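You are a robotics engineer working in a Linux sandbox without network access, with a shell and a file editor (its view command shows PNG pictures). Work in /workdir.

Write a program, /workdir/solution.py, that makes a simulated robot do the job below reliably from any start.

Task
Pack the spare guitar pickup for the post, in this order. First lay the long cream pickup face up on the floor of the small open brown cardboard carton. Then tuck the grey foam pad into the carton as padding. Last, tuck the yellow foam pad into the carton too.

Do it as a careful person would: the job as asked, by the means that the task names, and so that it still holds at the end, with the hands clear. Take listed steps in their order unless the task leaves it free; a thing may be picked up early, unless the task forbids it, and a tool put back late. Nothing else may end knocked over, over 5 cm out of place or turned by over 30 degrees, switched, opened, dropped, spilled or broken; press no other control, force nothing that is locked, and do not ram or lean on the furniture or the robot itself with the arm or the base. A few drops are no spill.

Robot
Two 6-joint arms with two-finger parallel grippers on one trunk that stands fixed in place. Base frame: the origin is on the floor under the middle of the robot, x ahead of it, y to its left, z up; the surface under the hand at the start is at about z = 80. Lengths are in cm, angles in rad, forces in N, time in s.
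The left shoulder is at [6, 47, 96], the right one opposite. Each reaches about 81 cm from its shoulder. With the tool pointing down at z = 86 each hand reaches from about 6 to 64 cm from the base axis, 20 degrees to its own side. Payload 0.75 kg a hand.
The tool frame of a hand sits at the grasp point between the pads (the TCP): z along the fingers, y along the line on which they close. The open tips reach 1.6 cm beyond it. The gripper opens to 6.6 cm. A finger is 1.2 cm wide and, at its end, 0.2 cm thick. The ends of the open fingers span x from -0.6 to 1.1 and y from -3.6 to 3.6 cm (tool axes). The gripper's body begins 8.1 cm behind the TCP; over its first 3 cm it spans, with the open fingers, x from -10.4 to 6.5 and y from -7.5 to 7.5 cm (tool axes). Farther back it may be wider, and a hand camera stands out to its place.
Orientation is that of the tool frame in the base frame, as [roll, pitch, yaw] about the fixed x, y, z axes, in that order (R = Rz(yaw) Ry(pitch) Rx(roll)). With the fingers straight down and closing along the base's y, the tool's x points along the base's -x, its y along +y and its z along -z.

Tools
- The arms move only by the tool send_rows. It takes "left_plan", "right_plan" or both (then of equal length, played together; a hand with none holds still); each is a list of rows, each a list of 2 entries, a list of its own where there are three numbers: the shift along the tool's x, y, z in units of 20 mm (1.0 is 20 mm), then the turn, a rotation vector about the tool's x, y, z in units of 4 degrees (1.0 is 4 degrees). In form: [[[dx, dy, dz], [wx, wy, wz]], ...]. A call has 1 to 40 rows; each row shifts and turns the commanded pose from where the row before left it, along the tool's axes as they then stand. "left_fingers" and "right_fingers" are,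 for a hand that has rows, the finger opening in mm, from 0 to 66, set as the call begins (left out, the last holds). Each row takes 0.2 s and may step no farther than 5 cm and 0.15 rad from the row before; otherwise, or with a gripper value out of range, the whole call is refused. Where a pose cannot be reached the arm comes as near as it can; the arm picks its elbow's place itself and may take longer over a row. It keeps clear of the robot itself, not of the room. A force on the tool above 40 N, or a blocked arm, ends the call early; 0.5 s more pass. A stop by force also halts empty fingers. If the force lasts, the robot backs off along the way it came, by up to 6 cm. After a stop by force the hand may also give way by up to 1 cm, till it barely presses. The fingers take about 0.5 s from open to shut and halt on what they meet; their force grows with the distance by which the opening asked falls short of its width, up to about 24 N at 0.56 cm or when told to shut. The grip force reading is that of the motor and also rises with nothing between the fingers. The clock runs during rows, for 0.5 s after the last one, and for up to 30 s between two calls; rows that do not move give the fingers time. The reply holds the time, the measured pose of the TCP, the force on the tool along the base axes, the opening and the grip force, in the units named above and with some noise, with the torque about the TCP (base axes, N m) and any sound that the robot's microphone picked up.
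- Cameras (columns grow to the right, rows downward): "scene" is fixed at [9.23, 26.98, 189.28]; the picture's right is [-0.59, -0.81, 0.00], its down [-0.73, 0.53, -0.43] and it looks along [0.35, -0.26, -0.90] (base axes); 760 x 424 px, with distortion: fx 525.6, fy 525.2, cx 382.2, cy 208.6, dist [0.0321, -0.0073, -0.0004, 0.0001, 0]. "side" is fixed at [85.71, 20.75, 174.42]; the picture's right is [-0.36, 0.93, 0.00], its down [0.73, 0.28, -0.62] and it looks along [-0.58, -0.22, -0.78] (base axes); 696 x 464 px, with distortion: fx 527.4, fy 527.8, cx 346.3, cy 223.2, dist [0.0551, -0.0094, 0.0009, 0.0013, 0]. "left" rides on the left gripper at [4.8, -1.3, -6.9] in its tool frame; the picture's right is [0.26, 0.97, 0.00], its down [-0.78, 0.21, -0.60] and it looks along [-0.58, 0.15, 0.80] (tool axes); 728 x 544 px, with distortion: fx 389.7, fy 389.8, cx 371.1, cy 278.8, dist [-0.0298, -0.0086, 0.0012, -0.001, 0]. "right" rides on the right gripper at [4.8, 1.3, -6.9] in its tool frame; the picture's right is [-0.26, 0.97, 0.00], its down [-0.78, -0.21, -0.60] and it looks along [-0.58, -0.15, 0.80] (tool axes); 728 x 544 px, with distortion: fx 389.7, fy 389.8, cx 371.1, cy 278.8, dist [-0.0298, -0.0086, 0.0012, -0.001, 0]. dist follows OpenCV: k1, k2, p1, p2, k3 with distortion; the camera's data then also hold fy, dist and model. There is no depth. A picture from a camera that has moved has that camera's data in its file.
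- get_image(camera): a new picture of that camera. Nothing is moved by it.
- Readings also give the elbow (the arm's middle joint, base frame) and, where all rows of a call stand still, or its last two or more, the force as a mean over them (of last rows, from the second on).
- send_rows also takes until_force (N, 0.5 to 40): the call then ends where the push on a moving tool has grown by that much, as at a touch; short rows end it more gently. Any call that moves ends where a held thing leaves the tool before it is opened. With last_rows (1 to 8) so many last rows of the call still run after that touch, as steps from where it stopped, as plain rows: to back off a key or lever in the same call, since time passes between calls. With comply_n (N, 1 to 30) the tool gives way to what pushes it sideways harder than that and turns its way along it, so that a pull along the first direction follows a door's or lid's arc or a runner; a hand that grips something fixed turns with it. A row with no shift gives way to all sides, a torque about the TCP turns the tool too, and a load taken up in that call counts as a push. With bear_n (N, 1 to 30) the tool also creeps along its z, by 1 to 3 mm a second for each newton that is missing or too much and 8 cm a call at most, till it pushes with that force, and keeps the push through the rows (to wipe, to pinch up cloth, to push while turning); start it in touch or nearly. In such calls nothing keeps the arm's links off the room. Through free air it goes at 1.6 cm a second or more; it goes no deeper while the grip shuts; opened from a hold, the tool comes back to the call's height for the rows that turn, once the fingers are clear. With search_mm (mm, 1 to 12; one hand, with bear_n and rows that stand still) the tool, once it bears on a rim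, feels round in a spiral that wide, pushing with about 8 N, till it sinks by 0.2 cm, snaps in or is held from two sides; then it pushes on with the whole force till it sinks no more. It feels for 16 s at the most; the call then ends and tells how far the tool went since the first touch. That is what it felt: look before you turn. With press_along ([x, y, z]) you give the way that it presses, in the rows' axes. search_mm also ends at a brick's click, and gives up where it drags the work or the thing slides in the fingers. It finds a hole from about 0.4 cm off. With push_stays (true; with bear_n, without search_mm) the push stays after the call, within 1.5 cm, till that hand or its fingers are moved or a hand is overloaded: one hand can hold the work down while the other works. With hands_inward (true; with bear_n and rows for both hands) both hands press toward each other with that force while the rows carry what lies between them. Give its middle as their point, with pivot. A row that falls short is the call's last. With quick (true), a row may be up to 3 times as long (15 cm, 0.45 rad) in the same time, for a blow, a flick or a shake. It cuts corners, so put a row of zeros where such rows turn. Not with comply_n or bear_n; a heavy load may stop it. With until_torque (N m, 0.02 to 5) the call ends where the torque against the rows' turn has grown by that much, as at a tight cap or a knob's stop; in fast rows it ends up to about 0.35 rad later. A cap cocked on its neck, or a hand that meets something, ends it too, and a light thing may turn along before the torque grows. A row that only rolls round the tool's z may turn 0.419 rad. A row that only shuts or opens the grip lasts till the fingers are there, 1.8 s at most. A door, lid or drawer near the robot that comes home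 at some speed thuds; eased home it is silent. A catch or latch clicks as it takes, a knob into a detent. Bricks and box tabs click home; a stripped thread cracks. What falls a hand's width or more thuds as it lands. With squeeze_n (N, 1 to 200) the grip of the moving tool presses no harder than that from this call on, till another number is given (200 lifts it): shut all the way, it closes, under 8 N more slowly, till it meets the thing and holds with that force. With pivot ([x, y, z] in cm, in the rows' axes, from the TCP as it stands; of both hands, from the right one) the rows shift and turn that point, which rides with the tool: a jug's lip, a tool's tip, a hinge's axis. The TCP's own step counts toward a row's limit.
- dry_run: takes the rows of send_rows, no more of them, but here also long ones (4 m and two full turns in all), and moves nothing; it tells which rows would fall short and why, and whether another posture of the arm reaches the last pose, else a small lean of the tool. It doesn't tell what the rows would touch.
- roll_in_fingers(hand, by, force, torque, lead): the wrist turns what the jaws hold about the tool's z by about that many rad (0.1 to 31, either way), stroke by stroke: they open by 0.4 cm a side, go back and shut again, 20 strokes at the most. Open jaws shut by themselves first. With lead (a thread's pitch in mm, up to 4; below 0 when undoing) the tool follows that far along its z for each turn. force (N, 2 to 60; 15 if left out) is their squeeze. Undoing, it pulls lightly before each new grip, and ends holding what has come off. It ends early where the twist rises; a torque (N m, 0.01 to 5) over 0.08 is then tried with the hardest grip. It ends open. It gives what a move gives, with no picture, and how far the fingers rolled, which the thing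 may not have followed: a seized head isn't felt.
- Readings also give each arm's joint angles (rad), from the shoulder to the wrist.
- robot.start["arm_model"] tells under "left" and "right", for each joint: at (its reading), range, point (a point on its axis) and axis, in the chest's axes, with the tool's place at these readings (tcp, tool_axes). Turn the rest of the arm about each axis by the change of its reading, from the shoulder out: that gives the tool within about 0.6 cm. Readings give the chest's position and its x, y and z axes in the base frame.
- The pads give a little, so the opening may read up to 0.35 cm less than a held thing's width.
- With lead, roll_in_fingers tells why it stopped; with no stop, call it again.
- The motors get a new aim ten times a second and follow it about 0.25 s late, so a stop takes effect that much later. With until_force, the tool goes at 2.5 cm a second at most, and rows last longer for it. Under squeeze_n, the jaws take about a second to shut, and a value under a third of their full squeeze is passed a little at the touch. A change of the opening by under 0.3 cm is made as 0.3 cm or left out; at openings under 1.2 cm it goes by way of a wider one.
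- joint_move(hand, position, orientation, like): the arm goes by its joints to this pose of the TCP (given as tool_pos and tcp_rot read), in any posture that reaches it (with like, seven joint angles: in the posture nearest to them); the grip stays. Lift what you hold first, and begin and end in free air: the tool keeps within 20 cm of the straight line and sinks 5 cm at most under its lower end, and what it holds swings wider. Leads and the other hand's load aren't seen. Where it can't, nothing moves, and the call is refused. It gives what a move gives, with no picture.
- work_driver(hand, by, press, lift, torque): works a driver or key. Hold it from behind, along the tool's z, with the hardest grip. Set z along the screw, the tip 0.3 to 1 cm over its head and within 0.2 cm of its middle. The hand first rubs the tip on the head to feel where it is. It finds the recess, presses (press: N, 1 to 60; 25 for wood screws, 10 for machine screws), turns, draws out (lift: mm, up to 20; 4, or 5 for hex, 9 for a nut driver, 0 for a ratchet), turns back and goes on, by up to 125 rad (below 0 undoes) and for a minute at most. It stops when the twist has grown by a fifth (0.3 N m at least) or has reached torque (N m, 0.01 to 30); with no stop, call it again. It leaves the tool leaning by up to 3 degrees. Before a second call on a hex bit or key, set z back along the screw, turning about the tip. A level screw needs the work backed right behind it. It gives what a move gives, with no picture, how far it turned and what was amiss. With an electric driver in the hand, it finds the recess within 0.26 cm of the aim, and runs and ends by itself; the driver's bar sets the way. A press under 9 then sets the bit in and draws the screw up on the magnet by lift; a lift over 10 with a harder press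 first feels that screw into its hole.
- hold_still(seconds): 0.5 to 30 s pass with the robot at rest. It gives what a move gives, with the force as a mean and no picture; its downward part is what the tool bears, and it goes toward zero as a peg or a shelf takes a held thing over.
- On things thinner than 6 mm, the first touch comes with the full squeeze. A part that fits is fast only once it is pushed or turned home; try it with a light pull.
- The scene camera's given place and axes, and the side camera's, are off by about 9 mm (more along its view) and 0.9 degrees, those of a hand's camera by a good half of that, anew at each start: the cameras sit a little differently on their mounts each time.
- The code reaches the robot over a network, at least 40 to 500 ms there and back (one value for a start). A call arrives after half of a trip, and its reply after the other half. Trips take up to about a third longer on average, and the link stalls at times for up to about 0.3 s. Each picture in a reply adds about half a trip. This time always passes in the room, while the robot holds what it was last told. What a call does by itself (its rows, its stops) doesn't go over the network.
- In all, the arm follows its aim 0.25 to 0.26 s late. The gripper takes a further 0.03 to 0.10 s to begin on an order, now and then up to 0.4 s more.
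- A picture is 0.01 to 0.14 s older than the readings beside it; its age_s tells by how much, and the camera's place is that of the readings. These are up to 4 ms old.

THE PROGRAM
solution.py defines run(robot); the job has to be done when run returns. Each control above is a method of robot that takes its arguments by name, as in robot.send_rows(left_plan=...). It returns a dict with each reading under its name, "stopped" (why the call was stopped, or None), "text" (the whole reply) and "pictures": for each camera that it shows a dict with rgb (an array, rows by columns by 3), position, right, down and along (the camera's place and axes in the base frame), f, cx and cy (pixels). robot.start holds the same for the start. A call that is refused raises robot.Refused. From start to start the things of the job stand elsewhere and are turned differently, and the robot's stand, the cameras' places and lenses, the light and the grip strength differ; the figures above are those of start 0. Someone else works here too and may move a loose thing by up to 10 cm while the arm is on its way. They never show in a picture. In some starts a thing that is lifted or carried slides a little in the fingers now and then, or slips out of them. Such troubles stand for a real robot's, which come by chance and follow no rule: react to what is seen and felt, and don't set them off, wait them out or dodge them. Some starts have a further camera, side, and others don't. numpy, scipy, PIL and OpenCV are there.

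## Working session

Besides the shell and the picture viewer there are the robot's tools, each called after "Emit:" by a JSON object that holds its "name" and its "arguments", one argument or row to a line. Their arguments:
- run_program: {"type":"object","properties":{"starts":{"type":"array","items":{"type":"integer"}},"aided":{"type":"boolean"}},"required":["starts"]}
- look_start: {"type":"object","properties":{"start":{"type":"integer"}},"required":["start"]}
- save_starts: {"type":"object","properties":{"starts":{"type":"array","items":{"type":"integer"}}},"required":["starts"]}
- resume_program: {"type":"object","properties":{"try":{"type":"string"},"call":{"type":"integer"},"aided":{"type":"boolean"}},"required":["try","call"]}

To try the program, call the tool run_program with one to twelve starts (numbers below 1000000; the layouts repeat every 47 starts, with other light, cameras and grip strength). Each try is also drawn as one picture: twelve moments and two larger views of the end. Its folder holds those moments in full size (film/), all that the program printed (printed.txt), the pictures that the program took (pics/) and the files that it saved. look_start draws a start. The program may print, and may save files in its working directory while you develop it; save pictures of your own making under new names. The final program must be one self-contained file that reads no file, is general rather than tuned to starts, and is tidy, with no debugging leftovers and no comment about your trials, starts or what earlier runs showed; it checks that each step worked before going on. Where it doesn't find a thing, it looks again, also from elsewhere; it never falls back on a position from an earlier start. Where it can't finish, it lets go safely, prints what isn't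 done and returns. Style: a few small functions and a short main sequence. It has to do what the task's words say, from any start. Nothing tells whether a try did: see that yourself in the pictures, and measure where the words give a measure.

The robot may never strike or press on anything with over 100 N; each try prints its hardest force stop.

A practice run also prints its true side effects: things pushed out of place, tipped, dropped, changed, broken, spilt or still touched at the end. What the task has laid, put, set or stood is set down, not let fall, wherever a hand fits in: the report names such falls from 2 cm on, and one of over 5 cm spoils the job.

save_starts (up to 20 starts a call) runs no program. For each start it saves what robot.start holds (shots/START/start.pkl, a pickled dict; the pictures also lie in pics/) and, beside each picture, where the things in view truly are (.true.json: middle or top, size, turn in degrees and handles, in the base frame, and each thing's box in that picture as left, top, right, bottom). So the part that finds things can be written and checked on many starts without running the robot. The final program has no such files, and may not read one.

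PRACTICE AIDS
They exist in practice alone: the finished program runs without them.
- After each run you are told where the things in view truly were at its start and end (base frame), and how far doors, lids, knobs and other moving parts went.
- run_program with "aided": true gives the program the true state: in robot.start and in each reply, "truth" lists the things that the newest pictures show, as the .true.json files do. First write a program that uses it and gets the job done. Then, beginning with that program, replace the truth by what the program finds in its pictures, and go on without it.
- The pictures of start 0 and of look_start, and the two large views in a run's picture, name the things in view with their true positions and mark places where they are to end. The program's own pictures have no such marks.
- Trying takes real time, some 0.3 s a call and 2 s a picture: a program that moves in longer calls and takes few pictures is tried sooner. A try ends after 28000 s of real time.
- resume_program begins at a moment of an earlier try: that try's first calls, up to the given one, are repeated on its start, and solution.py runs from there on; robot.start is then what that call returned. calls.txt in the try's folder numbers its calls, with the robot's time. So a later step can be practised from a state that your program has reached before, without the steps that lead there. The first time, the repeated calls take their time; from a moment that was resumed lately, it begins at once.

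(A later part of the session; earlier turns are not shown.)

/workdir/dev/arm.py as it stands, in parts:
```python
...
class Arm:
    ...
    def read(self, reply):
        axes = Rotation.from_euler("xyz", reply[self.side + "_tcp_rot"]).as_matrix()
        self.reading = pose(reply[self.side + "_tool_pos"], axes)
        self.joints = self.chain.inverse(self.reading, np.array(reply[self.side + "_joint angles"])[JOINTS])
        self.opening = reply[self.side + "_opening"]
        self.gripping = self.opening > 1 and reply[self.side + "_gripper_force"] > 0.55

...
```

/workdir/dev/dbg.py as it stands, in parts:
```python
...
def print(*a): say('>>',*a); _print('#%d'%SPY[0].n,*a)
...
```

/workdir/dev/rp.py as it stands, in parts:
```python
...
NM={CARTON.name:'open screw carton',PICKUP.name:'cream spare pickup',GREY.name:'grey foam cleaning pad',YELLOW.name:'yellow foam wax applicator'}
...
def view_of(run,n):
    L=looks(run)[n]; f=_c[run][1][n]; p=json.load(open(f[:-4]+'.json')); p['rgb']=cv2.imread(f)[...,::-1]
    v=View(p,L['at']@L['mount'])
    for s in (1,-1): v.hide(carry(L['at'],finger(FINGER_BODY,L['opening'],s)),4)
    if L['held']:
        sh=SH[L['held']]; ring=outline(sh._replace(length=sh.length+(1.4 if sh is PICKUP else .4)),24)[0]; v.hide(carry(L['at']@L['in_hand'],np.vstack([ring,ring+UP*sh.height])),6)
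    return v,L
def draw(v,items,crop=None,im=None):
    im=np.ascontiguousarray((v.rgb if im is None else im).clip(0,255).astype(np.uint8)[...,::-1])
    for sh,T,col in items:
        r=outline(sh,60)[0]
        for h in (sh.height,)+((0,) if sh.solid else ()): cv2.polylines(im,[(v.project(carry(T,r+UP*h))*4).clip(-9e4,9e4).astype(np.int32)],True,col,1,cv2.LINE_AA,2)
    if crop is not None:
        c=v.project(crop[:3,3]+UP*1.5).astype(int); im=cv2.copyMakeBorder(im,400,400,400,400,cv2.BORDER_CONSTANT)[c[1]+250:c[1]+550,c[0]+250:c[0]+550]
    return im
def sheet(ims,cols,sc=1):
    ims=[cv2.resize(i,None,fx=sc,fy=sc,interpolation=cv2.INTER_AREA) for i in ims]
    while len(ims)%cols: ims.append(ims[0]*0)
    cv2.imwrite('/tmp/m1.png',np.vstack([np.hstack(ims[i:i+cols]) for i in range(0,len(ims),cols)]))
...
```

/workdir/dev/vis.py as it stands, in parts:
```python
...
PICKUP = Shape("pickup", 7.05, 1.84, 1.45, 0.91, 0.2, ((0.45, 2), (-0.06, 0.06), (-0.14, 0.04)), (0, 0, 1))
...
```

```bash
cd /workdir/dev; awk -F'[# ]' '($2>=71 && $2<=111) || ($2>=208 && $2<=243)' ../runs/049_start21/log.txt | cut -c1-150; echo; awk -F'[# ]' '($2>=30 && $2<=44)' ../runs/049_start29/log.txt | cut -c1-200; grep -A11 "#42 .*TEXT" ../runs/049_start29/log.txt | tail -9
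```

```text
#71 t132 >> Trying again: fake
#71 t132 == recover
#72 t134    l to [29.01 -6.7  93.33] err [ 0.01 -0.01 -0.  ] rot 0.1 tilt 2 F [-3.  7.  0.] o 1.48 0.1
#72 t134 == survey pickup
#73 t136    l to [43.98  2.39 89.69] err [-0.19  0.35  0.85] rot 0.5 tilt 16 F [ 18. -21.   1.] o 6.59 0.1
#74 t136    fit rec carton [45.83 -2.02 79.89] yaw -66 tilt 1.7 e1.00 s1.00 seen0.95 col0.94
#75 t141    l to [ 24.01  50.01 100.  ] err [-1.32 -0.36 -0.03] rot 1.6 tilt 0 F [12. -0.  5.] o 6.59 0.1
#76 t146    r to [46.23 -6.2  90.48] err [ 0.28 -0.26 -0.36] rot 0.6 tilt 11 F [-20. -19.  -5.] o 6.59 0.1
#77 t146    fit rec carton [46.2  -1.01 79.93] yaw 113 tilt 2.6 e0.98 s1.00 seen1.00 col0.73
#78 t148    r to [46.12 -4.85 90.45] err [-0.02 -0.23 -0.31] rot 0.6 tilt 11 F [-18. -20.  -3.] o 6.59 0.1
#79 t148    fit rec carton [45.72 -0.9  79.8 ] yaw 114 tilt 2.5 e0.98 s1.00 seen1.00 col0.94
#80 t154    r to [ 24.01 -49.99 100.  ] err [-0.4   0.04  0.33] rot 1.8 tilt 0 F [11.  0.  4.] o 6.59 0.0
#81 t158    l to [44.01  3.07 89.88] err [ 0.53 -0.47 -0.01] rot 0.9 tilt 14 F [-18.  22.  -5.] o 6.59 0.2
#82 t158    fit rec carton [45.87 -2.33 79.91] yaw -66 tilt 1.4 e0.98 s0.98 seen0.89 col0.93
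#82 t158 >> Trying again: no arm gets a good look at the carton
#82 t158 == recover
#83 t160    l to [44.52  2.62 89.86] err [ 0.01 -0.05  0.03] rot 0.1 tilt 12 F [-16.  18.  -4.] o 6.59 0.1
#83 t160 == survey pickup
#84 t165    l to [ 24.01  50.01 100.  ] err [-1.61 -0.26  0.05] rot 1.1 tilt 0 F [11.  0.  5.] o 6.59 0.0
#85 t170    r to [46.01 -5.77 90.42] err [ 0.01 -0.25  0.11] rot 0.3 tilt 10 F [-19. -20.  -4.] o 6.59 0.0
#86 t170    fit rec carton [46.16 -1.13 80.  ] yaw 112 tilt 3.5 e0.98 s1.00 seen1.00 col0.71
#87 t175    r to [ 24.01 -49.99 100.  ] err [-0.07  0.06  0.34] rot 1.8 tilt 0 F [11.  1.  4.] o 6.59 0.2
#88 t180    l to [43.66  2.9  90.33] err [ 0.36 -0.34 -0.07] rot 0.8 tilt 12 F [-17.  22.  -5.] o 6.59 0.1
#89 t180    fit rec carton [45.71 -2.12 79.9 ] yaw -66 tilt 1.4 e1.00 s1.00 seen1.00 col0.87
#90 t182    l to [43.73  1.47 90.27] err [ 0.25 -0.31  0.03] rot 0.6 tilt 12 F [-18.  24.  -5.] o 6.59 0.0
#91 t182    fit rec carton [45.88 -2.39 79.79] yaw -66 tilt 2.4 e1.00 s0.97 seen0.91 col0.73
#92 t188    l to [ 24.01  50.01 100.  ] err [-0.89  0.17  0.23] rot 1.1 tilt 0 F [9. 0. 3.] o 6.59 0.1
#93 t192    r to [46.47 -5.77 90.18] err [ 0.13  0.12 -0.31] rot 0.5 tilt 10 F [-15. -15.  -2.] o 6.59 0.1
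#94 t192    fit rec carton [45.64 -0.93 79.98] yaw 113 tilt 0.6 e0.98 s1.00 seen1.00 col0.73
#94 t192 >> Trying again: no arm gets a good look at the carton
#94 t192 == recover
#95 t194    r to [46.6  -5.66 89.87] err [0.   0.04 0.01] rot 0.2 tilt 10 F [-12. -11.  -2.] o 6.59 0.1
#95 t194 == survey pickup
#96 t199    r to [ 24.01 -49.99 100.  ] err [-0.12  0.18  0.19] rot 1.8 tilt 0 F [11.  0.  4.] o 6.59 0.0
#97 t204    l to [43.95  2.94 90.22] err [-0.1  -0.3   0.14] rot 0.7 tilt 12 F [-18.  21.  -5.] o 6.59 0.0
#98 t204    fit rec carton [45.75 -2.01 79.63] yaw -66 tilt 1.2 e1.00 s0.99 seen1.00 col0.79
#99 t209    l to [ 24.01  50.01 100.  ] err [-1.02  0.13  0.  ] rot 1.2 tilt 0 F [11.  0.  5.] o 6.59 0.1
#100 t214    r to [46.65 -5.84 90.2 ] err [ 0.12  0.13 -0.01] rot 0.4 tilt 10 F [-20. -22.  -4.] o 6.59 0.0
#101 t214    fit rec carton [45.61 -0.99 79.91] yaw 113 tilt 0.7 e0.98 s1.00 seen1.00 col0.74
#101 t214    fit rec pickup None
#101 t214    lying pickup None droop [ 4.78 -0.58  0.  ] TRUTH carton [45.9 -1.1] 115 z81.8
#101 t214 == fetch pickup
#102 t218    r to [ 28.27 -10.66  90.56] err [0.07 0.17 0.44] rot 0.3 tilt 8 F [10. 14.  0.] o 6.59 0.1
#103 t218    fit rec pickup [32.44 -6.84 80.53] yaw 63 tilt 2.4 e1.00 s0.97 seen1.00 col0.75
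#104 t221    r to [ 30.72 -10.15  91.1 ] err [0.18 0.14 0.05] rot 0.4 tilt 8 F [ -9. -14.  -4.] o 6.59 0.0
#105 t221    fit rec pickup [32.49 -6.56 80.49] yaw 63 tilt 2.1 e1.00 s0.98 seen1.00 col0.75
#105 t221 == pick_up right pickup 
#106 t223    r to [32.07 -7.37 87.49] err [ 0.14  0.05 -0.03] rot 0.5 tilt 8 F [ -8. -14.  -0.] o 6.59 0.1
#107 t223    fit rec pickup [32.66 -6.47 80.53] yaw 62 tilt 0.8 e0.95 s0.97 seen1.00 col0.75
#108 t226    r to [32.41 -6.94 84.83] err [0.24 0.51 0.7 ] rot 1.3 tilt 8 F [3. 4. 6.] o 3.38 0.1
#109 t226    fit rec pickup [32.7  -6.39 80.5 ] yaw 62 tilt 1.4 e0.86 s0.97 seen1.00 col0.75
#110 t228    r to [32.7  -6.39 81.  ] err [-0.07  0.05  0.02] rot 0.4 tilt 8 F [3. 4. 7.] o 3.38 0.0
#111 t228    fit rec pickup [33.32 -5.99 79.8 ] yaw 64 tilt 0.5 e0.95 s0.97 seen0.97 col0.76
#111 t228 >> Trying again: the pickup is not between the fingers
#111 t228 == recover
#209 t414    r to [ 31.18 -21.37  90.43] err [0.09 0.03 0.23] rot 0.7 tilt 10 F [ 8. 12.  1.] o 6.55 0.0
#210 t414    fit rec pickup [ 32.67 -17.86  80.15] yaw 47 tilt 0.9 e1.00 s1.00 seen1.00 col0.75
#210 t414 == pick_up right pickup 
#211 t416    r to [ 31.88 -18.69  87.15] err [ 0.13 -0.02 -0.  ] rot 0.2 tilt 10 F [ -7. -12.   2.] o 6.55 0.1
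#212 t416    fit rec pickup [ 32.37 -18.09  80.55] yaw 46 tilt 0.3 e0.95 s0.97 seen1.00 col0.73
#213 t419    r to [ 31.9  -18.57  84.85] err [-0.19  0.04  0.12] rot 0.2 tilt 10 F [3. 2. 7.] o 3.35 0.1
#214 t419    fit rec pickup [ 32.26 -18.13  80.56] yaw 46 tilt 0.5 e0.91 s0.96 seen1.00 col0.73
#215 t421    r to [ 32.26 -18.13  81.06] err [-0.03 -0.08 -0.16] rot 0.6 tilt 10 F [-2. -1.  5.] o 3.35 0.2
#216 t421    fit rec pickup [ 32.91 -17.77  79.83] yaw 48 tilt 0.4 e1.00 s0.97 seen1.00 col0.88
#216 t421 >> Trying again: the pickup is not between the fingers
#216 t421 == recover
#217 t425    r to [ 32.23 -18.2   88.  ] err [-0.13 -0.21  0.16] rot 0.3 tilt 9 F [ -2.  -0. -10.] o 3.35 0.1
#217 t425 == survey pickup
#218 t428    r to [46.55 -5.45 90.14] err [ 0.29  0.05 -0.05] rot 0.5 tilt 13 F [-21. -19.  -4.] o 6.55 0.1
#219 t428    fit rec carton [45.87 -1.14 79.68] yaw 114 tilt 1.9 e1.00 s1.00 seen1.00 col0.93
#220 t434    r to [ 24.01 -49.99 100.  ] err [ 0.27 -0.07  0.02] rot 0.9 tilt 0 F [11. -0.  4.] o 6.55 0.0
#221 t438    l to [43.74  3.04 89.85] err [ 0.19 -0.14  0.03] rot 0.6 tilt 15 F [-16.  20.  -3.] o 6.59 0.0
#222 t438    fit rec carton [45.76 -2.65 80.01] yaw -66 tilt 2.1 e1.00 s0.98 seen0.91 col0.80
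#223 t441    l to [43.45  1.67 89.98] err [ 0.04 -0.32 -0.03] rot 0.3 tilt 15 F [-16.  22.  -4.] o 6.59 0.0
#224 t441    fit rec carton [45.77 -2.23 79.98] yaw -66 tilt 0.7 e0.97 s1.00 seen0.90 col0.94
#225 t446    l to [ 24.01  50.01 100.  ] err [-0.51  0.29  0.11] rot 1.7 tilt 0 F [10. -0.  4.] o 6.59 0.0
#226 t450    r to [46.16 -6.21 90.48] err [ 0.31 -0.12 -0.08] rot 0.9 tilt 11 F [-19. -19.  -4.] o 6.55 0.0
#227 t450    fit rec carton [46.18 -1.08 79.92] yaw 113 tilt 2.8 e0.98 s1.00 seen1.00 col0.81
#228 t453    r to [46.07 -4.89 90.45] err [ 0.33  0.03 -0.09] rot 0.4 tilt 11 F [-18. -20.  -3.] o 6.55 0.0
#229 t453    fit rec carton [45.7  -0.9  79.79] yaw 114 tilt 2.0 e1.00 s1.00 seen1.00 col0.93
#229 t453 >> Trying again: no arm gets a good look at the carton
#229 t453 == recover
#230 t455    r to [46.43 -4.87 90.36] err [0.04 0.04 0.07] rot 0.2 tilt 11 F [-15. -18.  -3.] o 6.55 0.1
#230 t455 == survey pickup
#231 t460    r to [ 24.01 -49.99 100.  ] err [0.11 0.21 0.14] rot 0.6 tilt 0 F [11.  1.  2.] o 6.55 0.2
#232 t464    l to [44.17  3.19 89.87] err [-0.03  0.31 -0.06] rot 0.9 tilt 14 F [-18.  20.  -4.] o 6.59 0.0
#233 t464    fit rec carton [45.91 -2.27 79.84] yaw -66 tilt 0.6 e1.00 s0.98 seen0.93 col0.72
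#234 t470    l to [ 24.01  50.01 100.  ] err [-0.58  0.16  0.05] rot 1.8 tilt 0 F [10. -0.  3.] o 6.59 0.1
#235 t474    r to [46.39 -6.08 90.29] err [ 0.01 -0.33  0.02] rot 0.4 tilt 11 F [-20. -20.  -3.] o 6.55 0.2
#236 t474    fit rec carton [46.08 -0.97 79.75] yaw 114 tilt 0.2 e0.98 s1.00 seen1.00 col0.96
#237 t477    r to [46.53 -4.88 90.22] err [-0.09 -0.22 -0.01] rot 0.6 tilt 11 F [-21. -23.  -6.] o 6.55 0.2
#238 t477    fit rec carton [46.09 -1.07 79.77] yaw 114 tilt 0.8 e1.00 s1.00 seen1.00 col0.96
#239 t482    r to [ 24.01 -49.99 100.  ] err [ 0.37  0.09 -0.24] rot 1.4 tilt 0 F [12.  0.  3.] o 6.55 0.1
#240 t487    l to [44.37  3.21 89.92] err [-0.5   0.26 -0.25] rot 0.6 tilt 14 F [-17.  19.  -4.] o 6.59 0.0
#241 t487    fit rec carton [45.94 -2.17 79.71] yaw -66 tilt 0.1 e1.00 s0.99 seen1.00 col0.65
#242 t489    l to [44.06  2.02 89.85] err [-0.33  0.36 -0.2 ] rot 0.5 tilt 14 F [-18.  21.  -5.] o 6.59 0.1
#243 t489    fit rec carton [45.84 -2.14 79.85] yaw -65 tilt 1.1 e1.00 s0.99 seen1.00 col0.86
#243 t489 >> Trying again: no arm gets a good look at the carton
#243 t489 == recover

#30 t50    fit rec pickup [30.82 -8.11 80.28] yaw -100 tilt 0.6 e1.00 s1.00 seen1.00 col0.75
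#30 t50 == pick_up left pickup 
#31 t52    l to [31.08 -6.75 87.28] err [0.03 0.03 0.14] rot 0.2 tilt 12 F [-11.  24.  -3.] o 6.59 0.1
#32 t52    fit rec pickup [30.78 -8.07 80.36] yaw -100 tilt 0.2 e1.00 s1.00 seen1.00 col0.76
#33 t54    l to [30.93 -7.28 84.66] err [ 0.14 -0.01  0.1 ] rot 0.2 tilt 12 F [-1.  3.  5.] o 3.4 0.1
#34 t54    fit rec pickup [30.73 -8.11 80.33] yaw -100 tilt 0.4 e1.00 s1.00 seen1.00 col0.76
#35 t56    l to [30.73 -8.11 80.83] err [ 0.04 -0.17  0.1 ] rot 0.1 tilt 12 F [-12.  25.   3.] o 3.4 0.1
#36 t56    fit rec pickup [30.77 -8.13 80.29] yaw -100 tilt 0.6 e1.00 s1.00 seen1.00 col0.92
#38 t57    hold pickup [-0.11 -0.04  0.11] [-1.  0.  0.] e1.00 s1.00 col0.85 in_hand [ 0.61 -0.    2.19] true [1.05 0.05 1.59] 0
#39 t59    l to [30.72 -8.37 86.  ] err [-0.3   0.72 -2.06] rot 2.5 tilt 12 F [ -1.   4. -10.] o 1.75 8.9
#40 t59    hold pickup [-0.31  0.11 -0.12] [ 7. -4. -1.] e0.73 s0.88 col0.83 in_hand [ 0.61 -0.    2.19] true [0.98 0.08 1.93] 2
#41 t61    l to [30.73 -8.11 91.33] err [-0.59  1.4  -0.03] rot 1.7 tilt 0 F [-7. 17. -3.] o 1.75 8.1
#42 t62 TEXT clock: 61.9
#42 t62    l to [30.73 -8.11 88.83] err [-0.56  1.32 -0.2 ] rot 53.4 tilt 56 F [ 14. -30.  -1.] o 1.75 7.9
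#42 t62 >> Trying again: the left arm stopped: it cannot go any further
#42 t62 == recover
#43 t63    l to [30.17 -6.79 88.63] err [0.05 0.   0.16] rot 0.5 tilt 3 F [ 10. -21.  -2.] o 1.75 7.8
#43 t63 == set_down left  
#44 t64    l to [30.7  -8.25 86.46] err [ 0.12 -0.58  2.51] rot 2.9 tilt 12 F [ 16. -34.   2.] o 1.75 8.3
left_ft_force: [13.5, -30.4, -0.6]
left_ft_torque: [0.3, 0.21, -0.03]
left_opening: 1.75
left_gripper_force: 7.9
left_joint angles: [1.169, 1.047, 0.0, 0.379, -0.047, 1.686, -0.595]
left_elbow: [17.29, 20.39, 105.9]
left hand out of reach, approached as far as the arm can: row 1 (row 1: joint 3 at its end (1 is a
#42 t62    l to [30.73 -8.11 88.83] err [-0.56  1.32 -0.2 ] rot 53.4 tilt 56 F [ 14. -30.  -1.] o 1.75 7.9
#42 t62 >> Trying again: the left arm stopped: it cannot go any further
```

```bash
cd /workdir/dev; grep "TRUTH carton\|>>\|== \(spot\|set_down\|roll\|drag\|put_in\|spread\)\|spot" ../runs/049_start33/log.txt | sed 's/lying.*TRUTH/TRUTH/' | cut -c1-120
```

```text
#26 t39 >> Trying again: fake
#29 t43    TRUTH carton [41.7 13.7] -79 z81.8
#44 t68 >> Trying again: the left arm stopped: stopped in row 4 (left hand): the held thing left the tool; the commanded
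#47 t73    TRUTH carton [41.7 13.7] -79 z81.8
#56 t92 == roll_over right  
#69 t108 == spot right   
#69 t108    spot [34.  1.] 86.95243431448485
#69 t108 == set_down right  
#74 t119    pic o 3.32 TRUTH carton [41.7 13.7] -79 z81.8 [[33.3, 1.9, 81.0], 96]
#85 t144 == roll_over right  
#97 t160 >> Trying again: the right arm stopped: stopped in row 8 (right hand): the held thing left the tool; the comman
#101 t170    TRUTH carton [41.7 13.7] -79 z81.8
#120 t197 == spot left   
#120 t197    spot [29.5 -2. ] -64.37688654524243
#120 t197 == set_down left  
#125 t206    pic o 3.43 TRUTH carton [41.7 13.7] -79 z81.8 [[29.5, -1.8, 80.7], 0]
#144 t233 >> Trying again: fake
#147 t237    TRUTH carton [41.7 14. ] -79 z81.8 | pick [ 9.75 -2.48] z80.7 yaw19 top81.5 0
#163 t257 == put_in pickup 
#164 t260 >> Trying again: the left arm stopped: stopped in row 3 (left hand): the held thing left the tool; the command
#169 t265    TRUTH carton [40.3 16.3] -83 z81.8 | pick [ 8.75 -3.16] z81.0 yaw56 top82.1 96
#178 t282 == roll_over left  
#191 t300 == spot left   
#191 t300    spot [37.   2.5] -55.13655906137106
#191 t300 == set_down left  
#196 t309    pic o 3.24 TRUTH carton [40.1 16.5] -84 z81.8 [[36.3, 2.4, 81.2], 30]
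#211 t328 == put_in pickup 
#219 t338    pic o 1.73 TRUTH carton [40.1 16.7] -84 z81.8 | pick [-1.07  0.59] z81.2 yaw-0 top81.9 0 [[39.4, 17.7, 81.2
#221 t339    pic o 2.81 TRUTH carton [39.9 16.7] -84 z81.8 | pick [-1.06  0.49] z81.1 yaw-0 top81.9 0 [[39.3, 17.7, 81.1
#224 t344    pic o 2.43 TRUTH carton [39.9 16.7] -84 z81.8 | pick [-1.06  0.49] z81.1 yaw-0 top81.9 0 [[39.3, 17.7, 81.1
#226 t346    TRUTH carton [39.9 16.7] -84 z81.8 | pick [-1.06  0.49] z81.1 yaw-0 top81.9 0
#226 t346 == spread 
#231 t354    pic o 2.86 TRUTH carton [39.8 16.6] -83 z81.8 | pick [-0.99  2.3 ] z81.3 yaw0 top82.1 6 
#235 t360    TRUTH carton [39.8 16.6] -83 z81.8 | pick [-0.99  2.3 ] z81.1 yaw0 top81.9 0
```

```bash
cd /workdir/dev; awk -F'[# ]' '($2>=147 && $2<=169)' ../runs/049_start33/log.txt | cut -c1-170; awk -F'[# ]' '($2>=126 && $2<=138)' ../runs/049_start21/log.txt | cut -c1-170; grep -c "not between" ../runs/0[2-4]*/printed.txt | grep -v ":0"
```

```text
#147 t237    fit rec carton [41.7  13.83 79.99] yaw -83 tilt 0.2 e1.00 s1.00 seen1.00 col0.97
#147 t237    fit rec pickup None
#147 t237    lying pickup None droop [-4.01 -0.48  0.  ] TRUTH carton [41.7 14. ] -79 z81.8 | pick [ 9.75 -2.48] z80.7 yaw19 top81.5 0
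#147 t237 == fetch pickup
#148 t241    l to [28.66 -0.04 91.  ] err [-0.09  0.02  0.04] rot 0.2 tilt 0 F [-10.  24.  -4.] o 6.56 0.0
#149 t241    fit rec pickup [46.27  3.72 79.98] yaw -63 tilt 0.5 e1.00 s1.00 seen0.81 col0.76
#150 t243    l to [45.15  5.96 90.98] err [-0.11  0.04 -0.06] rot 0.5 tilt 8 F [-20.  21.  -6.] o 6.56 0.0
#151 t243    fit rec pickup [45.86  4.83 80.12] yaw -63 tilt 1.4 e1.00 s1.00 seen1.00 col0.78
#151 t243 == pick_up left pickup 
#152 t246    l to [45.45  5.64 87.12] err [-0.07 -0.03 -0.12] rot 0.3 tilt 8 F [ 7. -5.  6.] o 6.56 0.0
#153 t246    fit rec pickup [45.88  4.76 80.06] yaw -63 tilt 0.6 e1.00 s1.00 seen1.00 col0.78
#154 t247    l to [45.65  5.24 84.36] err [-0.06 -0.02  0.1 ] rot 0.4 tilt 8 F [ 5. -5.  6.] o 3.38 0.1
#155 t247    fit rec pickup [45.92  4.75 80.02] yaw -64 tilt 0.8 e1.00 s1.00 seen1.00 col0.89
#156 t250    l to [45.92  4.75 80.52] err [-0.29  0.32 -0.35] rot 0.8 tilt 8 F [-12.  13.   2.] o 3.38 0.1
#157 t251    l to [45.83  4.94 82.02] err [-0.23  0.06 -0.34] rot 0.7 tilt 8 F [-5.  4. -8.] o 3.38 0.1
#158 t253    l to [45.92  4.75 80.52] err [ 0.17 -0.14  0.16] rot 0.7 tilt 8 F [-6.  7.  4.] o 3.38 0.0
#159 t253    fit rec pickup [45.98  4.73 79.93] yaw -64 tilt 0.5 e1.00 s1.00 seen1.00 col0.77
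#161 t255    hold pickup [-0.27 -0.14  0.39] [-1.  4.  1.] e0.95 s0.94 col0.43 in_hand [ 0.61 -0.    2.32] true [0.66 0.02 1.5 ] 0
#162 t257    l to [46.12  4.6  86.  ] err [-0.04  0.07 -0.16] rot 0.2 tilt 9 F [-2.  2. -9.] o 1.73 13.1
#163 t257    hold pickup [-0.45  0.02  0.34] [ 6. -1. -1.] e0.73 s0.90 col0.58 in_hand [ 0.61 -0.    2.32] true [0.65 0.07 1.39] 1
#163 t257 == put_in pickup 
#163 t257 == hover left  
#164 t260 TEXT clock: 259.7
#164 t260    l to [41.48 14.17 86.54] err [ 1.37 -2.76 -0.01] rot 5.7 tilt 8 F [-2.  3. -2.] o 1.51 0.0
#164 t260 >> Trying again: the left arm stopped: stopped in row 3 (left hand): the held thing left the tool; the commanded pose is now the measured one
#164 t260 == recover
#165 t261    l to [42.86 11.41 88.  ] err [ 0.16 -0.22  0.67] rot 0.5 tilt 8 F [-2.  3. -9.] o 1.51 0.1
#165 t261 == survey pickup
#166 t263    l to [41.41 16.34 90.99] err [ 0.03 -0.01  0.06] rot 0.2 tilt 0 F [ 15. -14.  -0.] o 6.59 0.2
#167 t263    fit rec carton [40.51 16.36 80.04] yaw -87 tilt 0.1 e1.00 s1.00 seen0.72 col0.98
#168 t265    l to [40.4  18.88 91.04] err [-0.13  0.18  0.14] rot 0.5 tilt 0 F [ 15. -14.  -0.] o 6.59 0.1
#169 t265    fit rec carton [40.35 16.35 80.02] yaw -87 tilt 0.1 e1.00 s1.00 seen1.00 col0.97
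#169 t265    fit rec pickup None
#169 t265    lying pickup None droop [-4.03 -0.43  0.  ] TRUTH carton [40.3 16.3] -83 z81.8 | pick [ 8.75 -3.16] z81.0 yaw56 top82.1 96
#169 t265 == fetch pickup
#126 t264    fit rec pickup [32.44 -6.47 80.68] yaw 62 tilt 1.4 e1.00 s0.99 seen1.00 col0.74
#126 t264 == pick_up right pickup 
#127 t267    r to [32.02 -7.28 87.68] err [0.16 0.05 0.16] rot 0.2 tilt 8 F [ -8. -15.   0.] o 6.59 0.0
#128 t267    fit rec pickup [32.56 -6.41 80.57] yaw 62 tilt 0.8 e0.95 s0.97 seen1.00 col0.75
#129 t269    r to [32.31 -6.89 84.87] err [0.03 0.08 0.26] rot 0.6 tilt 8 F [3. 3. 7.] o 3.38 0.1
#130 t269    fit rec pickup [32.64 -6.46 80.57] yaw 62 tilt 1.5 e0.86 s0.96 seen1.00 col0.76
#131 t272    r to [32.64 -6.46 81.07] err [ 0.14 -0.3  -0.06] rot 0.3 tilt 8 F [ 1. -0.  5.] o 3.38 0.0
#132 t272    fit rec pickup [32.7  -6.66 80.57] yaw 63 tilt 1.4 e0.73 s0.89 seen1.00 col0.69
#134 t275    hold pickup [ 0.66  0.01 -0.69] [ 1. -5.  2.] e0.57 s0.76 col0.73 in_hand [0.35 0.   2.04] true [-0.67  0.32  1.9 ] 0
#135 t278    r to [32.79 -6.77 86.  ] err [-0.29 -0.3   0.06] rot 0.7 tilt 8 F [ 2.  2. -8.] o 1.73 9.8
#136 t278    hold pickup [ 0.26 -0.   -0.16] [-8. -1.  0.] e0.81 s0.90 col0.71 in_hand [0.35 0.   2.04] true [-0.67  0.33  1.89] 1
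#137 t280    r to [32.64 -6.46 91.57] err [-0.15 -0.01 -0.52] rot 0.3 tilt 0 F [-10. -18.  -4.] o 1.73 10.1
#138 t283    r to [32.64 -6.46 88.07] err [0.11 0.38 0.1 ] rot 0.6 tilt 50 F [ 1. -2.  2.] o 1.73 10.1
../runs/025_start13/printed.txt:1
../runs/025_start6/printed.txt:1
../runs/028_start37/printed.txt:1
../runs/035_start85/printed.txt:3
../runs/049_start21/printed.txt:2
```

```bash
cd /workdir/dev; cat rp.py; sed -n 1,400p vis.py
```

```text
import sys,pickle,json,glob,os,cv2,numpy as np
from pics import picmap
exec(''.join(open(f).read() for f in ('vis.py','find.py','kin.py','arm.py','job.py')))
np.set_printoptions(precision=2,suppress=True,linewidth=200)
SH={s.name:s for s in (CARTON,PICKUP,GREY,YELLOW)}
NM={CARTON.name:'open screw carton',PICKUP.name:'cream spare pickup',GREY.name:'grey foam cleaning pad',YELLOW.name:'yellow foam wax applicator'}
def tpose(L,shape):
    t=L['truth'][NM[shape.name]]
    if 'corners' in t:
        c=np.array(t['corners']); a=c[1]-c[0]+c[2]-c[3]; b=c[2]-c[1]+c[3]-c[0]
        if (length(a)<length(b))!=(shape.name==YELLOW.name): a=b
        y=np.arctan2(a[1],a[0])
    else: y=np.radians(t['yaw'])
    return flat([*t['centre'][:2],t['centre'][2]-{'carton':1.8,'pickup':.7}.get(shape.name,1.4)],y)
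_c={}
def looks(run):
    if run not in _c: _c[run]=({l['n']:l for l in pickle.load(open(f'/workdir/runs/{run}/log.pkl','rb'))},picmap(run))
    return _c[run][0]
def view_of(run,n):
    L=looks(run)[n]; f=_c[run][1][n]; p=json.load(open(f[:-4]+'.json')); p['rgb']=cv2.imread(f)[...,::-1]
    v=View(p,L['at']@L['mount'])
    for s in (1,-1): v.hide(carry(L['at'],finger(FINGER_BODY,L['opening'],s)),4)
    if L['held']:
        sh=SH[L['held']]; ring=outline(sh._replace(length=sh.length+(1.4 if sh is PICKUP else .4)),24)[0]; v.hide(carry(L['at']@L['in_hand'],np.vstack([ring,ring+UP*sh.height])),6)
    return v,L
def draw(v,items,crop=None,im=None):
    im=np.ascontiguousarray((v.rgb if im is None else im).clip(0,255).astype(np.uint8)[...,::-1])
    for sh,T,col in items:
        r=outline(sh,60)[0]
        for h in (sh.height,)+((0,) if sh.solid else ()): cv2.polylines(im,[(v.project(carry(T,r+UP*h))*4).clip(-9e4,9e4).astype(np.int32)],True,col,1,cv2.LINE_AA,2)
    if crop is not None:
        c=v.project(crop[:3,3]+UP*1.5).astype(int); im=cv2.copyMakeBorder(im,400,400,400,400,cv2.BORDER_CONSTANT)[c[1]+250:c[1]+550,c[0]+250:c[0]+550]
    return im
def sheet(ims,cols,sc=1):
    ims=[cv2.resize(i,None,fx=sc,fy=sc,interpolation=cv2.INTER_AREA) for i in ims]
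    while len(ims)%cols: ims.append(ims[0]*0)
    cv2.imwrite('/tmp/m1.png',np.vstack([np.hstack(ims[i:i+cols]) for i in range(0,len(ims),cols)]))
def fs(fit): return 'None' if fit is None else '%s yaw %.0f tilt %.1f e%.2f s%.2f seen%.2f'%(fit.pose[:3,3],np.degrees(yaw_of(fit.pose)),np.degrees(tilt_of(fit.pose)),fit.ends,fit.sides,fit.seen)
"""Packs the guitar pickup, then the grey pad, then the yellow pad into the carton.

The fixed cameras show roughly where things lie; a hand's camera then fits each shape's edges for the exact pose.
The pickup goes along one long wall, the grey pad beside it and the yellow pad across the free end.
Lengths are in cm, angles in rad, and poses are 4 x 4 matrices in the base frame.
"""
from collections import namedtuple
from functools import cached_property

import cv2
import numpy as np
from scipy.ndimage import map_coordinates
from scipy.optimize import least_squares
from scipy.spatial.transform import Rotation

BENCH = 80.0
UP = np.array([0.0, 0.0, 1.0])

# length, width, height, radius: a box with rounded corners; foot: the height at which its sides begin to show.
# colour: ranges of log brightness, red/green and blue/green against the bench; faint: it is only a little bluer than that.
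# mix, gamma: RGB weights and curve under which the edges stand out; solid: the sides do so too, not only the top;
# glare: how much brighter than read a burnt-out pixel counts.
Shape = namedtuple("Shape", "name length width height radius foot colour mix gamma solid glare faint",
                   defaults=[1.0, False, 0.0, False])
CARTON = Shape("carton", 11.2, 7.2, 3.6, 1.0, 0.0, ((-0.7, 0.9), (0.13, 0.4), (-0.45, -0.17)), (1.5, 0, -1.5), solid=True)
PICKUP = Shape("pickup", 7.05, 1.84, 1.45, 0.91, 0.2, ((0.45, 2), (-0.06, 0.06), (-0.14, 0.04)), (0, 0, 1))
GREY = Shape("grey pad", 5.97, 3.97, 2.8, 0.2, 0.1, ((0.38, 1), (-0.07, 0.0), (0.01, 0.1)), (0, 0, 1))
YELLOW = Shape("yellow pad", 4.04, 5.04, 2.8, 0.2, 0.1, ((0.3, 2), (-0.08, 0.08), (-0.6, -0.12)), (-1, 2.5, -1), 0.1, True, 0.7)
ON_SIDE = PICKUP._replace(name="pickup on its side", width=1.25, height=1.8, radius=0.1, foot=0.6)
FACE_DOWN = Shape("pickup on its face", 8.4, 2.1, 1.55, 1.04, 1.3, ((-0.9, 0.3), (-0.06, 0.01), (0.0, 0.07)),
                  (-7, -0.45, 7), 0.1, faint=True)

# ends, sides: the shares of these edges that were met where they are in view; seen: the share in view.
Fit = namedtuple("Fit", "shape pose ends sides seen")


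class Trouble(Exception):
    """A step did not come off as planned."""


# ---------------------------------------------------------------- geometry

def pose(at=(0, 0, 0), axes=None):
    T = np.eye(4)
    T[:3, 3] = at
    if axes is not None:
        T[:3, :3] = axes
    return T


def turn(vector):
    return Rotation.from_rotvec(vector).as_matrix()


def turn_of(R):
    return Rotation.from_matrix(R[:3, :3]).as_rotvec()


def flat(at, yaw):
    return pose(at, turn(UP * yaw))


def yaw_of(T):
    return np.arctan2(T[1, 0], T[0, 0])


def tilt_of(T):
    return np.arccos(np.clip(T[2, 2], -1, 1))


def carry(T, points):
    return np.asarray(points, float) @ T[:3, :3].T + T[:3, 3]


def inv(T):
    return np.linalg.inv(T)


def length(v):
    return float(np.linalg.norm(v))


def apart(A, B):
    return length(A[:2, 3] - B[:2, 3])


def wrapped(angle, period=2 * np.pi):
    return (angle + period / 2) % period - period / 2


def aligned(T, like):
    """A symmetric thing's pose, laid level and with its ends named as in another pose."""
    return flat(T[:3, 3], yaw_of(like) + wrapped(yaw_of(T) - yaw_of(like), np.pi))


def nudged(T, x):
    """T shifted and turned, both in its own axes."""
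    return T @ pose(x[:3], turn(x[3:]))


def outline(shape, count=120):
    """Evenly spaced points on the foot of a shape and their outward normals."""
    a = np.linspace(0, 2 * np.pi, 64, endpoint=False) + np.pi / 64
    normal = np.c_[np.cos(a), np.sin(a)]
    ring = np.sign(normal) * (np.array([shape.length, shape.width]) / 2 - shape.radius) + shape.radius * normal
    ring = np.vstack([ring, ring[:1]])
    run = np.r_[0, np.cumsum(np.linalg.norm(np.diff(ring, axis=0), axis=1))]
    s = (np.arange(count) + 0.5) * run[-1] / count
    side = np.diff(ring, axis=0)[np.searchsorted(run, s) - 1]
    side /= np.linalg.norm(side, axis=1)[:, None]
    zero = np.zeros(count)
    return np.c_[np.interp(s, run, ring[:, 0]), np.interp(s, run, ring[:, 1]), zero], np.c_[side[:, 1], -side[:, 0], zero]


# ---------------------------------------------------------------- pictures

class View:
    """A picture, its camera's pose and the pixels that hide what lies behind them."""

    def __init__(self, picture, place=None):
        self.lens = picture
        self.place = place
        if place is None:
            axes = np.array([picture["right"], picture["down"], picture["along"]]).T
            self.place = pose(picture["position"], Rotation.from_matrix(axes).as_matrix())
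        self.rgb = cv2.GaussianBlur(picture["rgb"].astype(np.float32), (0, 0), 0.8)
        self.hidden = np.zeros(self.rgb.shape[:2], np.uint8)

    def project(self, points, place=None):
        place = self.place if place is None else place
        q = (points - place[:3, 3]) @ place[:3, :3]
        depth = np.maximum(q[..., 2], 0.3)
        x, y = q[..., 0] / depth, q[..., 1] / depth
        k1, k2, p1, p2, k3 = self.lens.get("dist", [0] * 5)
        r = np.minimum(x * x + y * y, 2.0)
        gain = 1 + r * (k1 + r * (k2 + r * k3))
        u = x * gain + 2 * p1 * x * y + p2 * (r + 2 * x * x)
        v = y * gain + 2 * p2 * x * y + p1 * (r + 2 * y * y)
        f = self.lens["f"]
        return np.stack([f * u + self.lens["cx"], self.lens.get("fy", f) * v + self.lens["cy"]], -1)

    def shows(self, pixels):
        return sample(self.hidden, pixels, order=0, mode="constant", cval=1) == 0

    def hide(self, points, margin):
        hull = cv2.convexHull(self.project(points).clip(-9000, 9000).astype(np.int32))
        cv2.fillConvexPoly(self.hidden, hull, 1)
        cv2.polylines(self.hidden, [hull], True, 1, 2 * margin)

    @cached_property
    def bench(self):
        """The colour of the grey bench, as the white balance."""
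        pixels = self.rgb[::6, ::6][self.hidden[::6, ::6] == 0] + 1
        plain = pixels[(pixels.max(1) < 1.3 * pixels.min(1)) & (abs(pixels[:, 1] - 120) < 60)]
        return np.median(plain, 0) if len(plain) > 50 else np.full(3, 115.0)

    @cached_property
    def burnt(self):
        """How nearly each channel of each pixel is burnt out, from 0 to 1."""
        ceiling = np.percentile(self.rgb[::3, ::3], 99.8, axis=(0, 1)).clip(228, 252)
        return ((self.rgb - ceiling + 17) / 15).clip(0, 1)

    @cached_property
    def bluish(self):
        """How much bluer each pixel is than the hand's breadth of bench around it, from 0 to 1."""
        light = (self.rgb + 5) / self.bench
        blue = (128 + 500 * np.log(light[..., 2] / light[..., 0]) * (self.hidden == 0)).clip(0, 255)
        span = 2 * int(1.1 * self.lens["f"] / max(self.place[2, 3] - BENCH, 5)) + 1
        around = cv2.resize(cv2.medianBlur(blue[::4, ::4].astype(np.uint8), span), blue.shape[::-1])
        return ((blue - around) / 20).clip(0, 1)

    def contrast(self, shape):
        """A grey image in which a shape is brighter than what is around it."""
        light = self.rgb * (1 + shape.glare * self.burnt.min(2, keepdims=True)) / self.bench + 0.05
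        return (light ** shape.gamma / shape.gamma @ shape.mix).astype(np.float32)


def sample(image, pixels, order=1, mode="nearest", cval=0):
    return map_coordinates(image, [pixels[..., 1], pixels[..., 0]], order=order, mode=mode, cval=cval)


def find_edges(view, image, pixels, ahead, outside, reach):
    """Along each normal, the nearby place where the image falls most steeply outward."""
    normal = (ahead - pixels)[:, ::-1] * [1, -1]
    normal *= np.sign(((outside - pixels) * normal).sum(1))[:, None]
    normal /= np.linalg.norm(normal, axis=1)[:, None] + 1e-12
    steps = np.arange(-reach - 1.5, reach + 1.6, 0.5)
    line = pixels[:, None] + normal[:, None] * steps[:, None]
    values, seen = sample(image, line), view.shows(line)
    fall = (values[:, :-6] - values[:, 6:]) * (seen[:, :-6] & seen[:, 6:])
    best = (fall * (1 - 0.5 * (steps[3:-3] / reach) ** 2)).argmax(1)
    seen = view.shows(pixels + 2 * normal) & view.shows(pixels - 2 * normal)
    return pixels + normal * steps[3:-3][best][:, None], normal, seen, fall[np.arange(len(best)), best]


def fit_shape(view, shape, guess, reaches, lean, lift, shift):
    """Moves a shape from a guess onto its edges in the picture; lean, lift and shift are how far off the guess may be."""
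    image, x = view.contrast(shape), np.zeros(6)
    spread = np.array([shift, shift, lift, lean, lean, 0.5])
    ring, normal = outline(shape)
    for reach in reaches:
        T = nudged(guess, x)
        facing = ((carry(inv(T), view.place[:3, 3]) - ring) * normal).sum(1) > 0
        levels = [ring + UP * shape.height, ring + UP * np.where(facing, shape.foot, shape.height)[:, None]]
        points, other = levels[::-1] if shape.solid else levels
        pixels = [view.project(carry(T, points + 0.01 * d)) for d in (0, np.cross(UP, normal), normal)]
        edges, across, seen, fall = find_edges(view, image, *pixels, reach)

        def off(T, points):
            return ((view.project(carry(T, points)) - edges) * across).sum(1)

        def misses(x):
            miss = off(nudged(guess, x), points)[seen & (fall > 0.1)] / max(1.7, reach / 3.5)
            return np.r_[np.sign(miss) * np.sqrt(np.log1p(miss ** 2)) * min(1, 7 / reach), x / spread]

        if reach < 10:
            points = np.where((abs(off(T, other)) < abs(off(T, points)))[:, None], other, points)
        x = least_squares(misses, x, max_nfev=15).x
    met = seen & (fall > 0.1) & (abs(off(nudged(guess, x), points)) < 2.2)
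    ends = abs(normal[:, 0]) > 0.7
    return Fit(shape, nudged(guess, x), *[met[part].sum() / max(seen[part].sum(), 5) for part in (ends, ~ends)], seen.mean())


# ---------------------------------------------------------------- fingers

# Corners of the +y finger of a shut gripper, in tool axes: outer ridge, tip and far inner edge.
FINGER_EDGES = np.array([[[1.467, 1.463, -1.4], [0.835, 0.229, 1.6]],
                         [[0.835, 0.05, 1.6], [-0.154, 0.05, 1.6]],
                         [[-0.154, 0.044, 1.6], [-1.747, 0.472, -3.0]]])
FINGER_BODY = np.array([[0.835, 0.0, 1.6], [0.835, 0.23, 1.6], [-0.154, 0.0, 1.6], [-0.154, 0.23, 1.6],
                        [2.2, 0.6, -4.8], [2.2, 2.9, -4.8], [-2.4, 0.6, -4.8], [-2.4, 2.9, -4.8]])


def finger(points, opening, sign):
    return (points + [0, opening / 2, 0]) * [1, sign, 1]


def fit_mount(view, opening):
    """The hand camera's true place in the tool frame, from the outline of the open fingers."""
    t = np.linspace(0.1, 0.9, 12)[:, None, None]
    a, b = FINGER_EDGES[:, 0], FINGER_EDGES[:, 1]
    along, inner = (a + (b - a) * t).reshape(-1, 3), np.array([0.2, 0.5, -0.5])
    points = np.vstack([finger(along, opening, s) for s in (1, -1)])
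    ahead = np.vstack([finger((a + (b - a) * (t + 0.001)).reshape(-1, 3), opening, s) for s in (1, -1)])
    outside = np.vstack([finger(along + 0.01 * (along - inner), opening, s) for s in (1, -1)])
    image = -np.log(view.rgb.max(2).clip(25, 110))
    normal = find_edges(view, image, *[view.project(p) for p in (points, ahead, outside)], 4)[1]
    shifts = np.stack(np.meshgrid(*[np.arange(-2, 2.01, 0.125)] * 3), -1).reshape(-1, 3)
    pixels, soft = view.project(points - shifts[:, None]), cv2.GaussianBlur(image, (0, 0), 3)
    score = (sample(soft, pixels - 7 * normal) - sample(soft, pixels + 7 * normal)).clip(-0.5, 0.5).mean(1)
    guess, x = pose(shifts[score.argmax()]) @ view.place, np.zeros(6)
    for reach in (16, 10, 6, 4):
        pixels = [view.project(p, nudged(guess, x)) for p in (points, ahead, outside)]
        edges, across, seen, fall = find_edges(view, image, *pixels, reach)

        def misses(x):
            miss = ((view.project(points, nudged(guess, x)) - edges) * across).sum(1)
            return np.r_[miss[seen & (fall > 0.12)], x[3:] / 0.01]

        x = least_squares(misses, x, loss="soft_l1").x
    return nudged(guess, x), (abs(misses(x)[:-3]) < 1).sum() / len(points)
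```

```bash
cd /workdir/dev; cat find.py; cat > t31.py <<'EOF'
exec(open('rp.py').read())
ims=[]
for run,ns in (('049_start21',(109,111,132,214,216)),):
    for n in ns:
        v,L=view_of(run,n); names,solid,guess,kw,place,res=L['calls'][0]
        print(n,guess[:3,3],res[0][:3,3],res[1:],L['truth'][NM['pickup']]['centre'],L['mount'][:3,3])
        ims.append(draw(v,[(PICKUP,res[0],(0,0,255))])[0:420,200:560])
sheet(ims,5)
EOF
python3 t31.py
```

```text
# ---------------------------------------------------------------- finding

PLAIN = ((-0.3, 0.35), (-0.06, 0.06), (-0.08, 0.08))  # the colour of the bare bench
CELL = 0.25  # the grid of the map of the bench
MAP = np.stack(np.meshgrid(np.arange(16, 70, CELL), np.arange(-62, 62, CELL), indexing="ij"), -1)


def likeness(view, colour, faint=False):
    """How well each pixel suits a colour; a channel that is burnt out may stand for any brighter value."""
    burnt = np.moveaxis(view.burnt > 0.33, -1, 0) * (colour[0][0] > -0.3)
    least = r, g, b = np.moveaxis(np.log((view.rgb + 1) / view.bench), -1, 0)
    R, G, B = least + burnt
    like = view.bluish if faint else 1 - 0.25 * burnt.all(0)
    for (low, high), under, over, blur in zip(colour, (G, R - g, B - g), (g, r - G, b - G), (0.2, 0.07, 0.08)):
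        like = like * (1 - np.maximum(low - under, over - high) / blur).clip(0, 1)
    return (like * (view.hidden == 0)).astype(np.float32)


def from_above(view, image, height):
    """An image redrawn on the map, as if all in it lay at one height over the bench."""
    pixels = view.project(np.dstack([MAP, np.full(MAP.shape[:2], BENCH + height)]))
    return cv2.remap(image, pixels.clip(-9, 9000).astype(np.float32), None, cv2.INTER_LINEAR)


def overlay(plan, shape, yaw, inner, outer):
    """At every place of the map, the mean over a band that follows a shape's outline."""
    steps = np.arange(-34, 35) * CELL
    local = abs(np.stack(np.meshgrid(steps, steps, indexing="ij"), -1) @ turn(UP * yaw)[:2, :2])
    local -= np.array([shape.length, shape.width]) / 2 - shape.radius
    out = np.linalg.norm(local.clip(0), axis=-1) + local.max(-1).clip(None, 0) - shape.radius
    band = ((out > inner) & (out < outer)).astype(np.float32)
    return cv2.filter2D(plan, -1, band / band.sum(), borderType=cv2.BORDER_CONSTANT)


def candidates(view, shape, foot=0.0):
    """The likeliest places of a shape in a picture, as (score, pose)."""
    like = likeness(view, shape.colour, shape.faint)
    top = from_above(view, like, foot + shape.height)
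    body, rim = (np.minimum(top, from_above(view, like, 0)), -0.7) if shape is CARTON else (top, -9)
    yaws = np.arange(0, np.pi, np.pi / 24)
    scores = np.array([overlay(top, shape, a, rim, 0) - 1.5 * overlay(body, shape, a, 0.4, 1.5) for a in yaws])
    best, found = scores.max(0) - 0.04 * (abs(MAP[..., 0] - 40) - 15).clip(0), []
    for _ in range(3):
        i, j = np.unravel_index(best.argmax(), best.shape)
        found.append((best[i, j], flat([*MAP[i, j], BENCH + foot], yaws[scores[:, i, j].argmax()])))
        best[np.linalg.norm(MAP - MAP[i, j], axis=-1) < 0.7 * max(shape.length, shape.width)] = -1
    return found


def coloured(view, shape, T):
    """The share of a shape's top that shows its colour."""
    ring = outline(shape, 40)[0]
    rings = [ring * share for share in ((0.96,) if shape is CARTON else (0.5, 0.8))]
    pixels = view.project(carry(T, np.vstack(rings) + UP * shape.height))
    seen = view.shows(pixels)
    return sample(likeness(view, shape.colour, shape.faint), pixels[seen]).sum() / max(seen.sum(), 5)


def even(view, shape, T):
    """Whether a pad's top is lit alike from end to end; it is not where a tipped pad's side was taken for part of it."""
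    strips = np.array([[[x, y, shape.height] for y in (-1.5, -0.5, 0.5, 1.5)] for x in (-1.5, 0, 1.5)])
    light = sample(view.rgb[..., 1], view.project(carry(T, strips))).mean(1)
    return light.min() > 0.9 * light.max()


def cover(view, shape, T, longer):
    """Blanks a thing out of a picture."""
    ring = outline(shape._replace(length=shape.length + longer), 24)[0]
    view.hide(carry(T, np.vstack([ring, ring + UP * shape.height])), 6)


def recognise(view, shapes, guess, need=0.65, tint=0.3, radius=20, lean=0.06, lift=0.6, shift=3.0):
    """The best fit of one of the shapes near a guess or, failing that, elsewhere in the picture; None if there is none."""
    def guesses():
        for shape in shapes:
            yield shape, guess, (12, 7, 4)
            yield shape, guess, (40, 28, 20, 12, 7, 4)
            for score, T in candidates(view, shape, guess[2, 3] - BENCH):
                if score > 0.3 and apart(T, guess) < radius:
                    for yaw in (0, np.pi / 2) if shape.length < 1.52 * shape.width else (0,):
                        yield shape, aligned(T @ flat([0, 0, 0], yaw), guess), (28, 20, 12, 7, 4)

    best = None
    for shape, T, reaches in guesses():
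        fit = fit_shape(view, shape, T, reaches, lean, lift, shift)
        likely = fit.seen > 0.3 and tilt_of(fit.pose) < 0.08 + 3.5 * lean and fit.pose[2, 3] > T[2, 3] - 3 * lift
        if likely and min(fit.ends, fit.sides) > need and coloured(view, shape, fit.pose) >= tint:
            best, need = fit, min(fit.ends, fit.sides)
            if need > 0.85:
                break
    return best


def base_side(view, T):
    """The side, along its y, on which the dark base plate juts from the ends of a pickup that lies on its side."""
    darkest = cv2.erode(view.rgb.max(2), np.ones((7, 7)))
    ears = np.array([[x, 0.7, 1.15] for x in (-4.0, -3.8, 3.9, 4.1)])
    return min((1, -1), key=lambda side: sample(darkest, view.project(carry(T, ears * [1, side, 1]))).mean())
109 [32.66 -6.47 80.53] [32.7  -6.39 80.5 ] (np.float64(0.8636363636363636), np.float64(0.9693877551020408), np.float64(1.0)) [33.1, -5.8, 80.7] [ 5.28  1.72 -7.56]
111 [32.7  -6.39 80.5 ] [33.32 -5.99 79.8 ] (np.float64(0.9545454545454546), np.float64(0.968421052631579), np.float64(0.975)) [33.1, -5.8, 80.7] [ 5.28  1.72 -7.56]
132 [32.64 -6.46 80.57] [32.7  -6.66 80.57] (np.float64(0.7272727272727273), np.float64(0.8877551020408163), np.float64(1.0)) [33.1, -5.8, 80.7] [ 5.28  1.72 -7.56]
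214 [ 32.37 -18.09  80.55] [ 32.26 -18.13  80.56] (np.float64(0.9090909090909091), np.float64(0.9591836734693877), np.float64(1.0)) [32.7, -17.6, 80.7] [ 5.28  1.72 -7.56]
216 [ 32.26 -18.13  80.56] [ 32.91 -17.77  79.83] (np.float64(1.0), np.float64(0.9693877551020408), np.float64(1.0)) [32.7, -17.6, 80.7] [ 5.28  1.72 -7.56]
```

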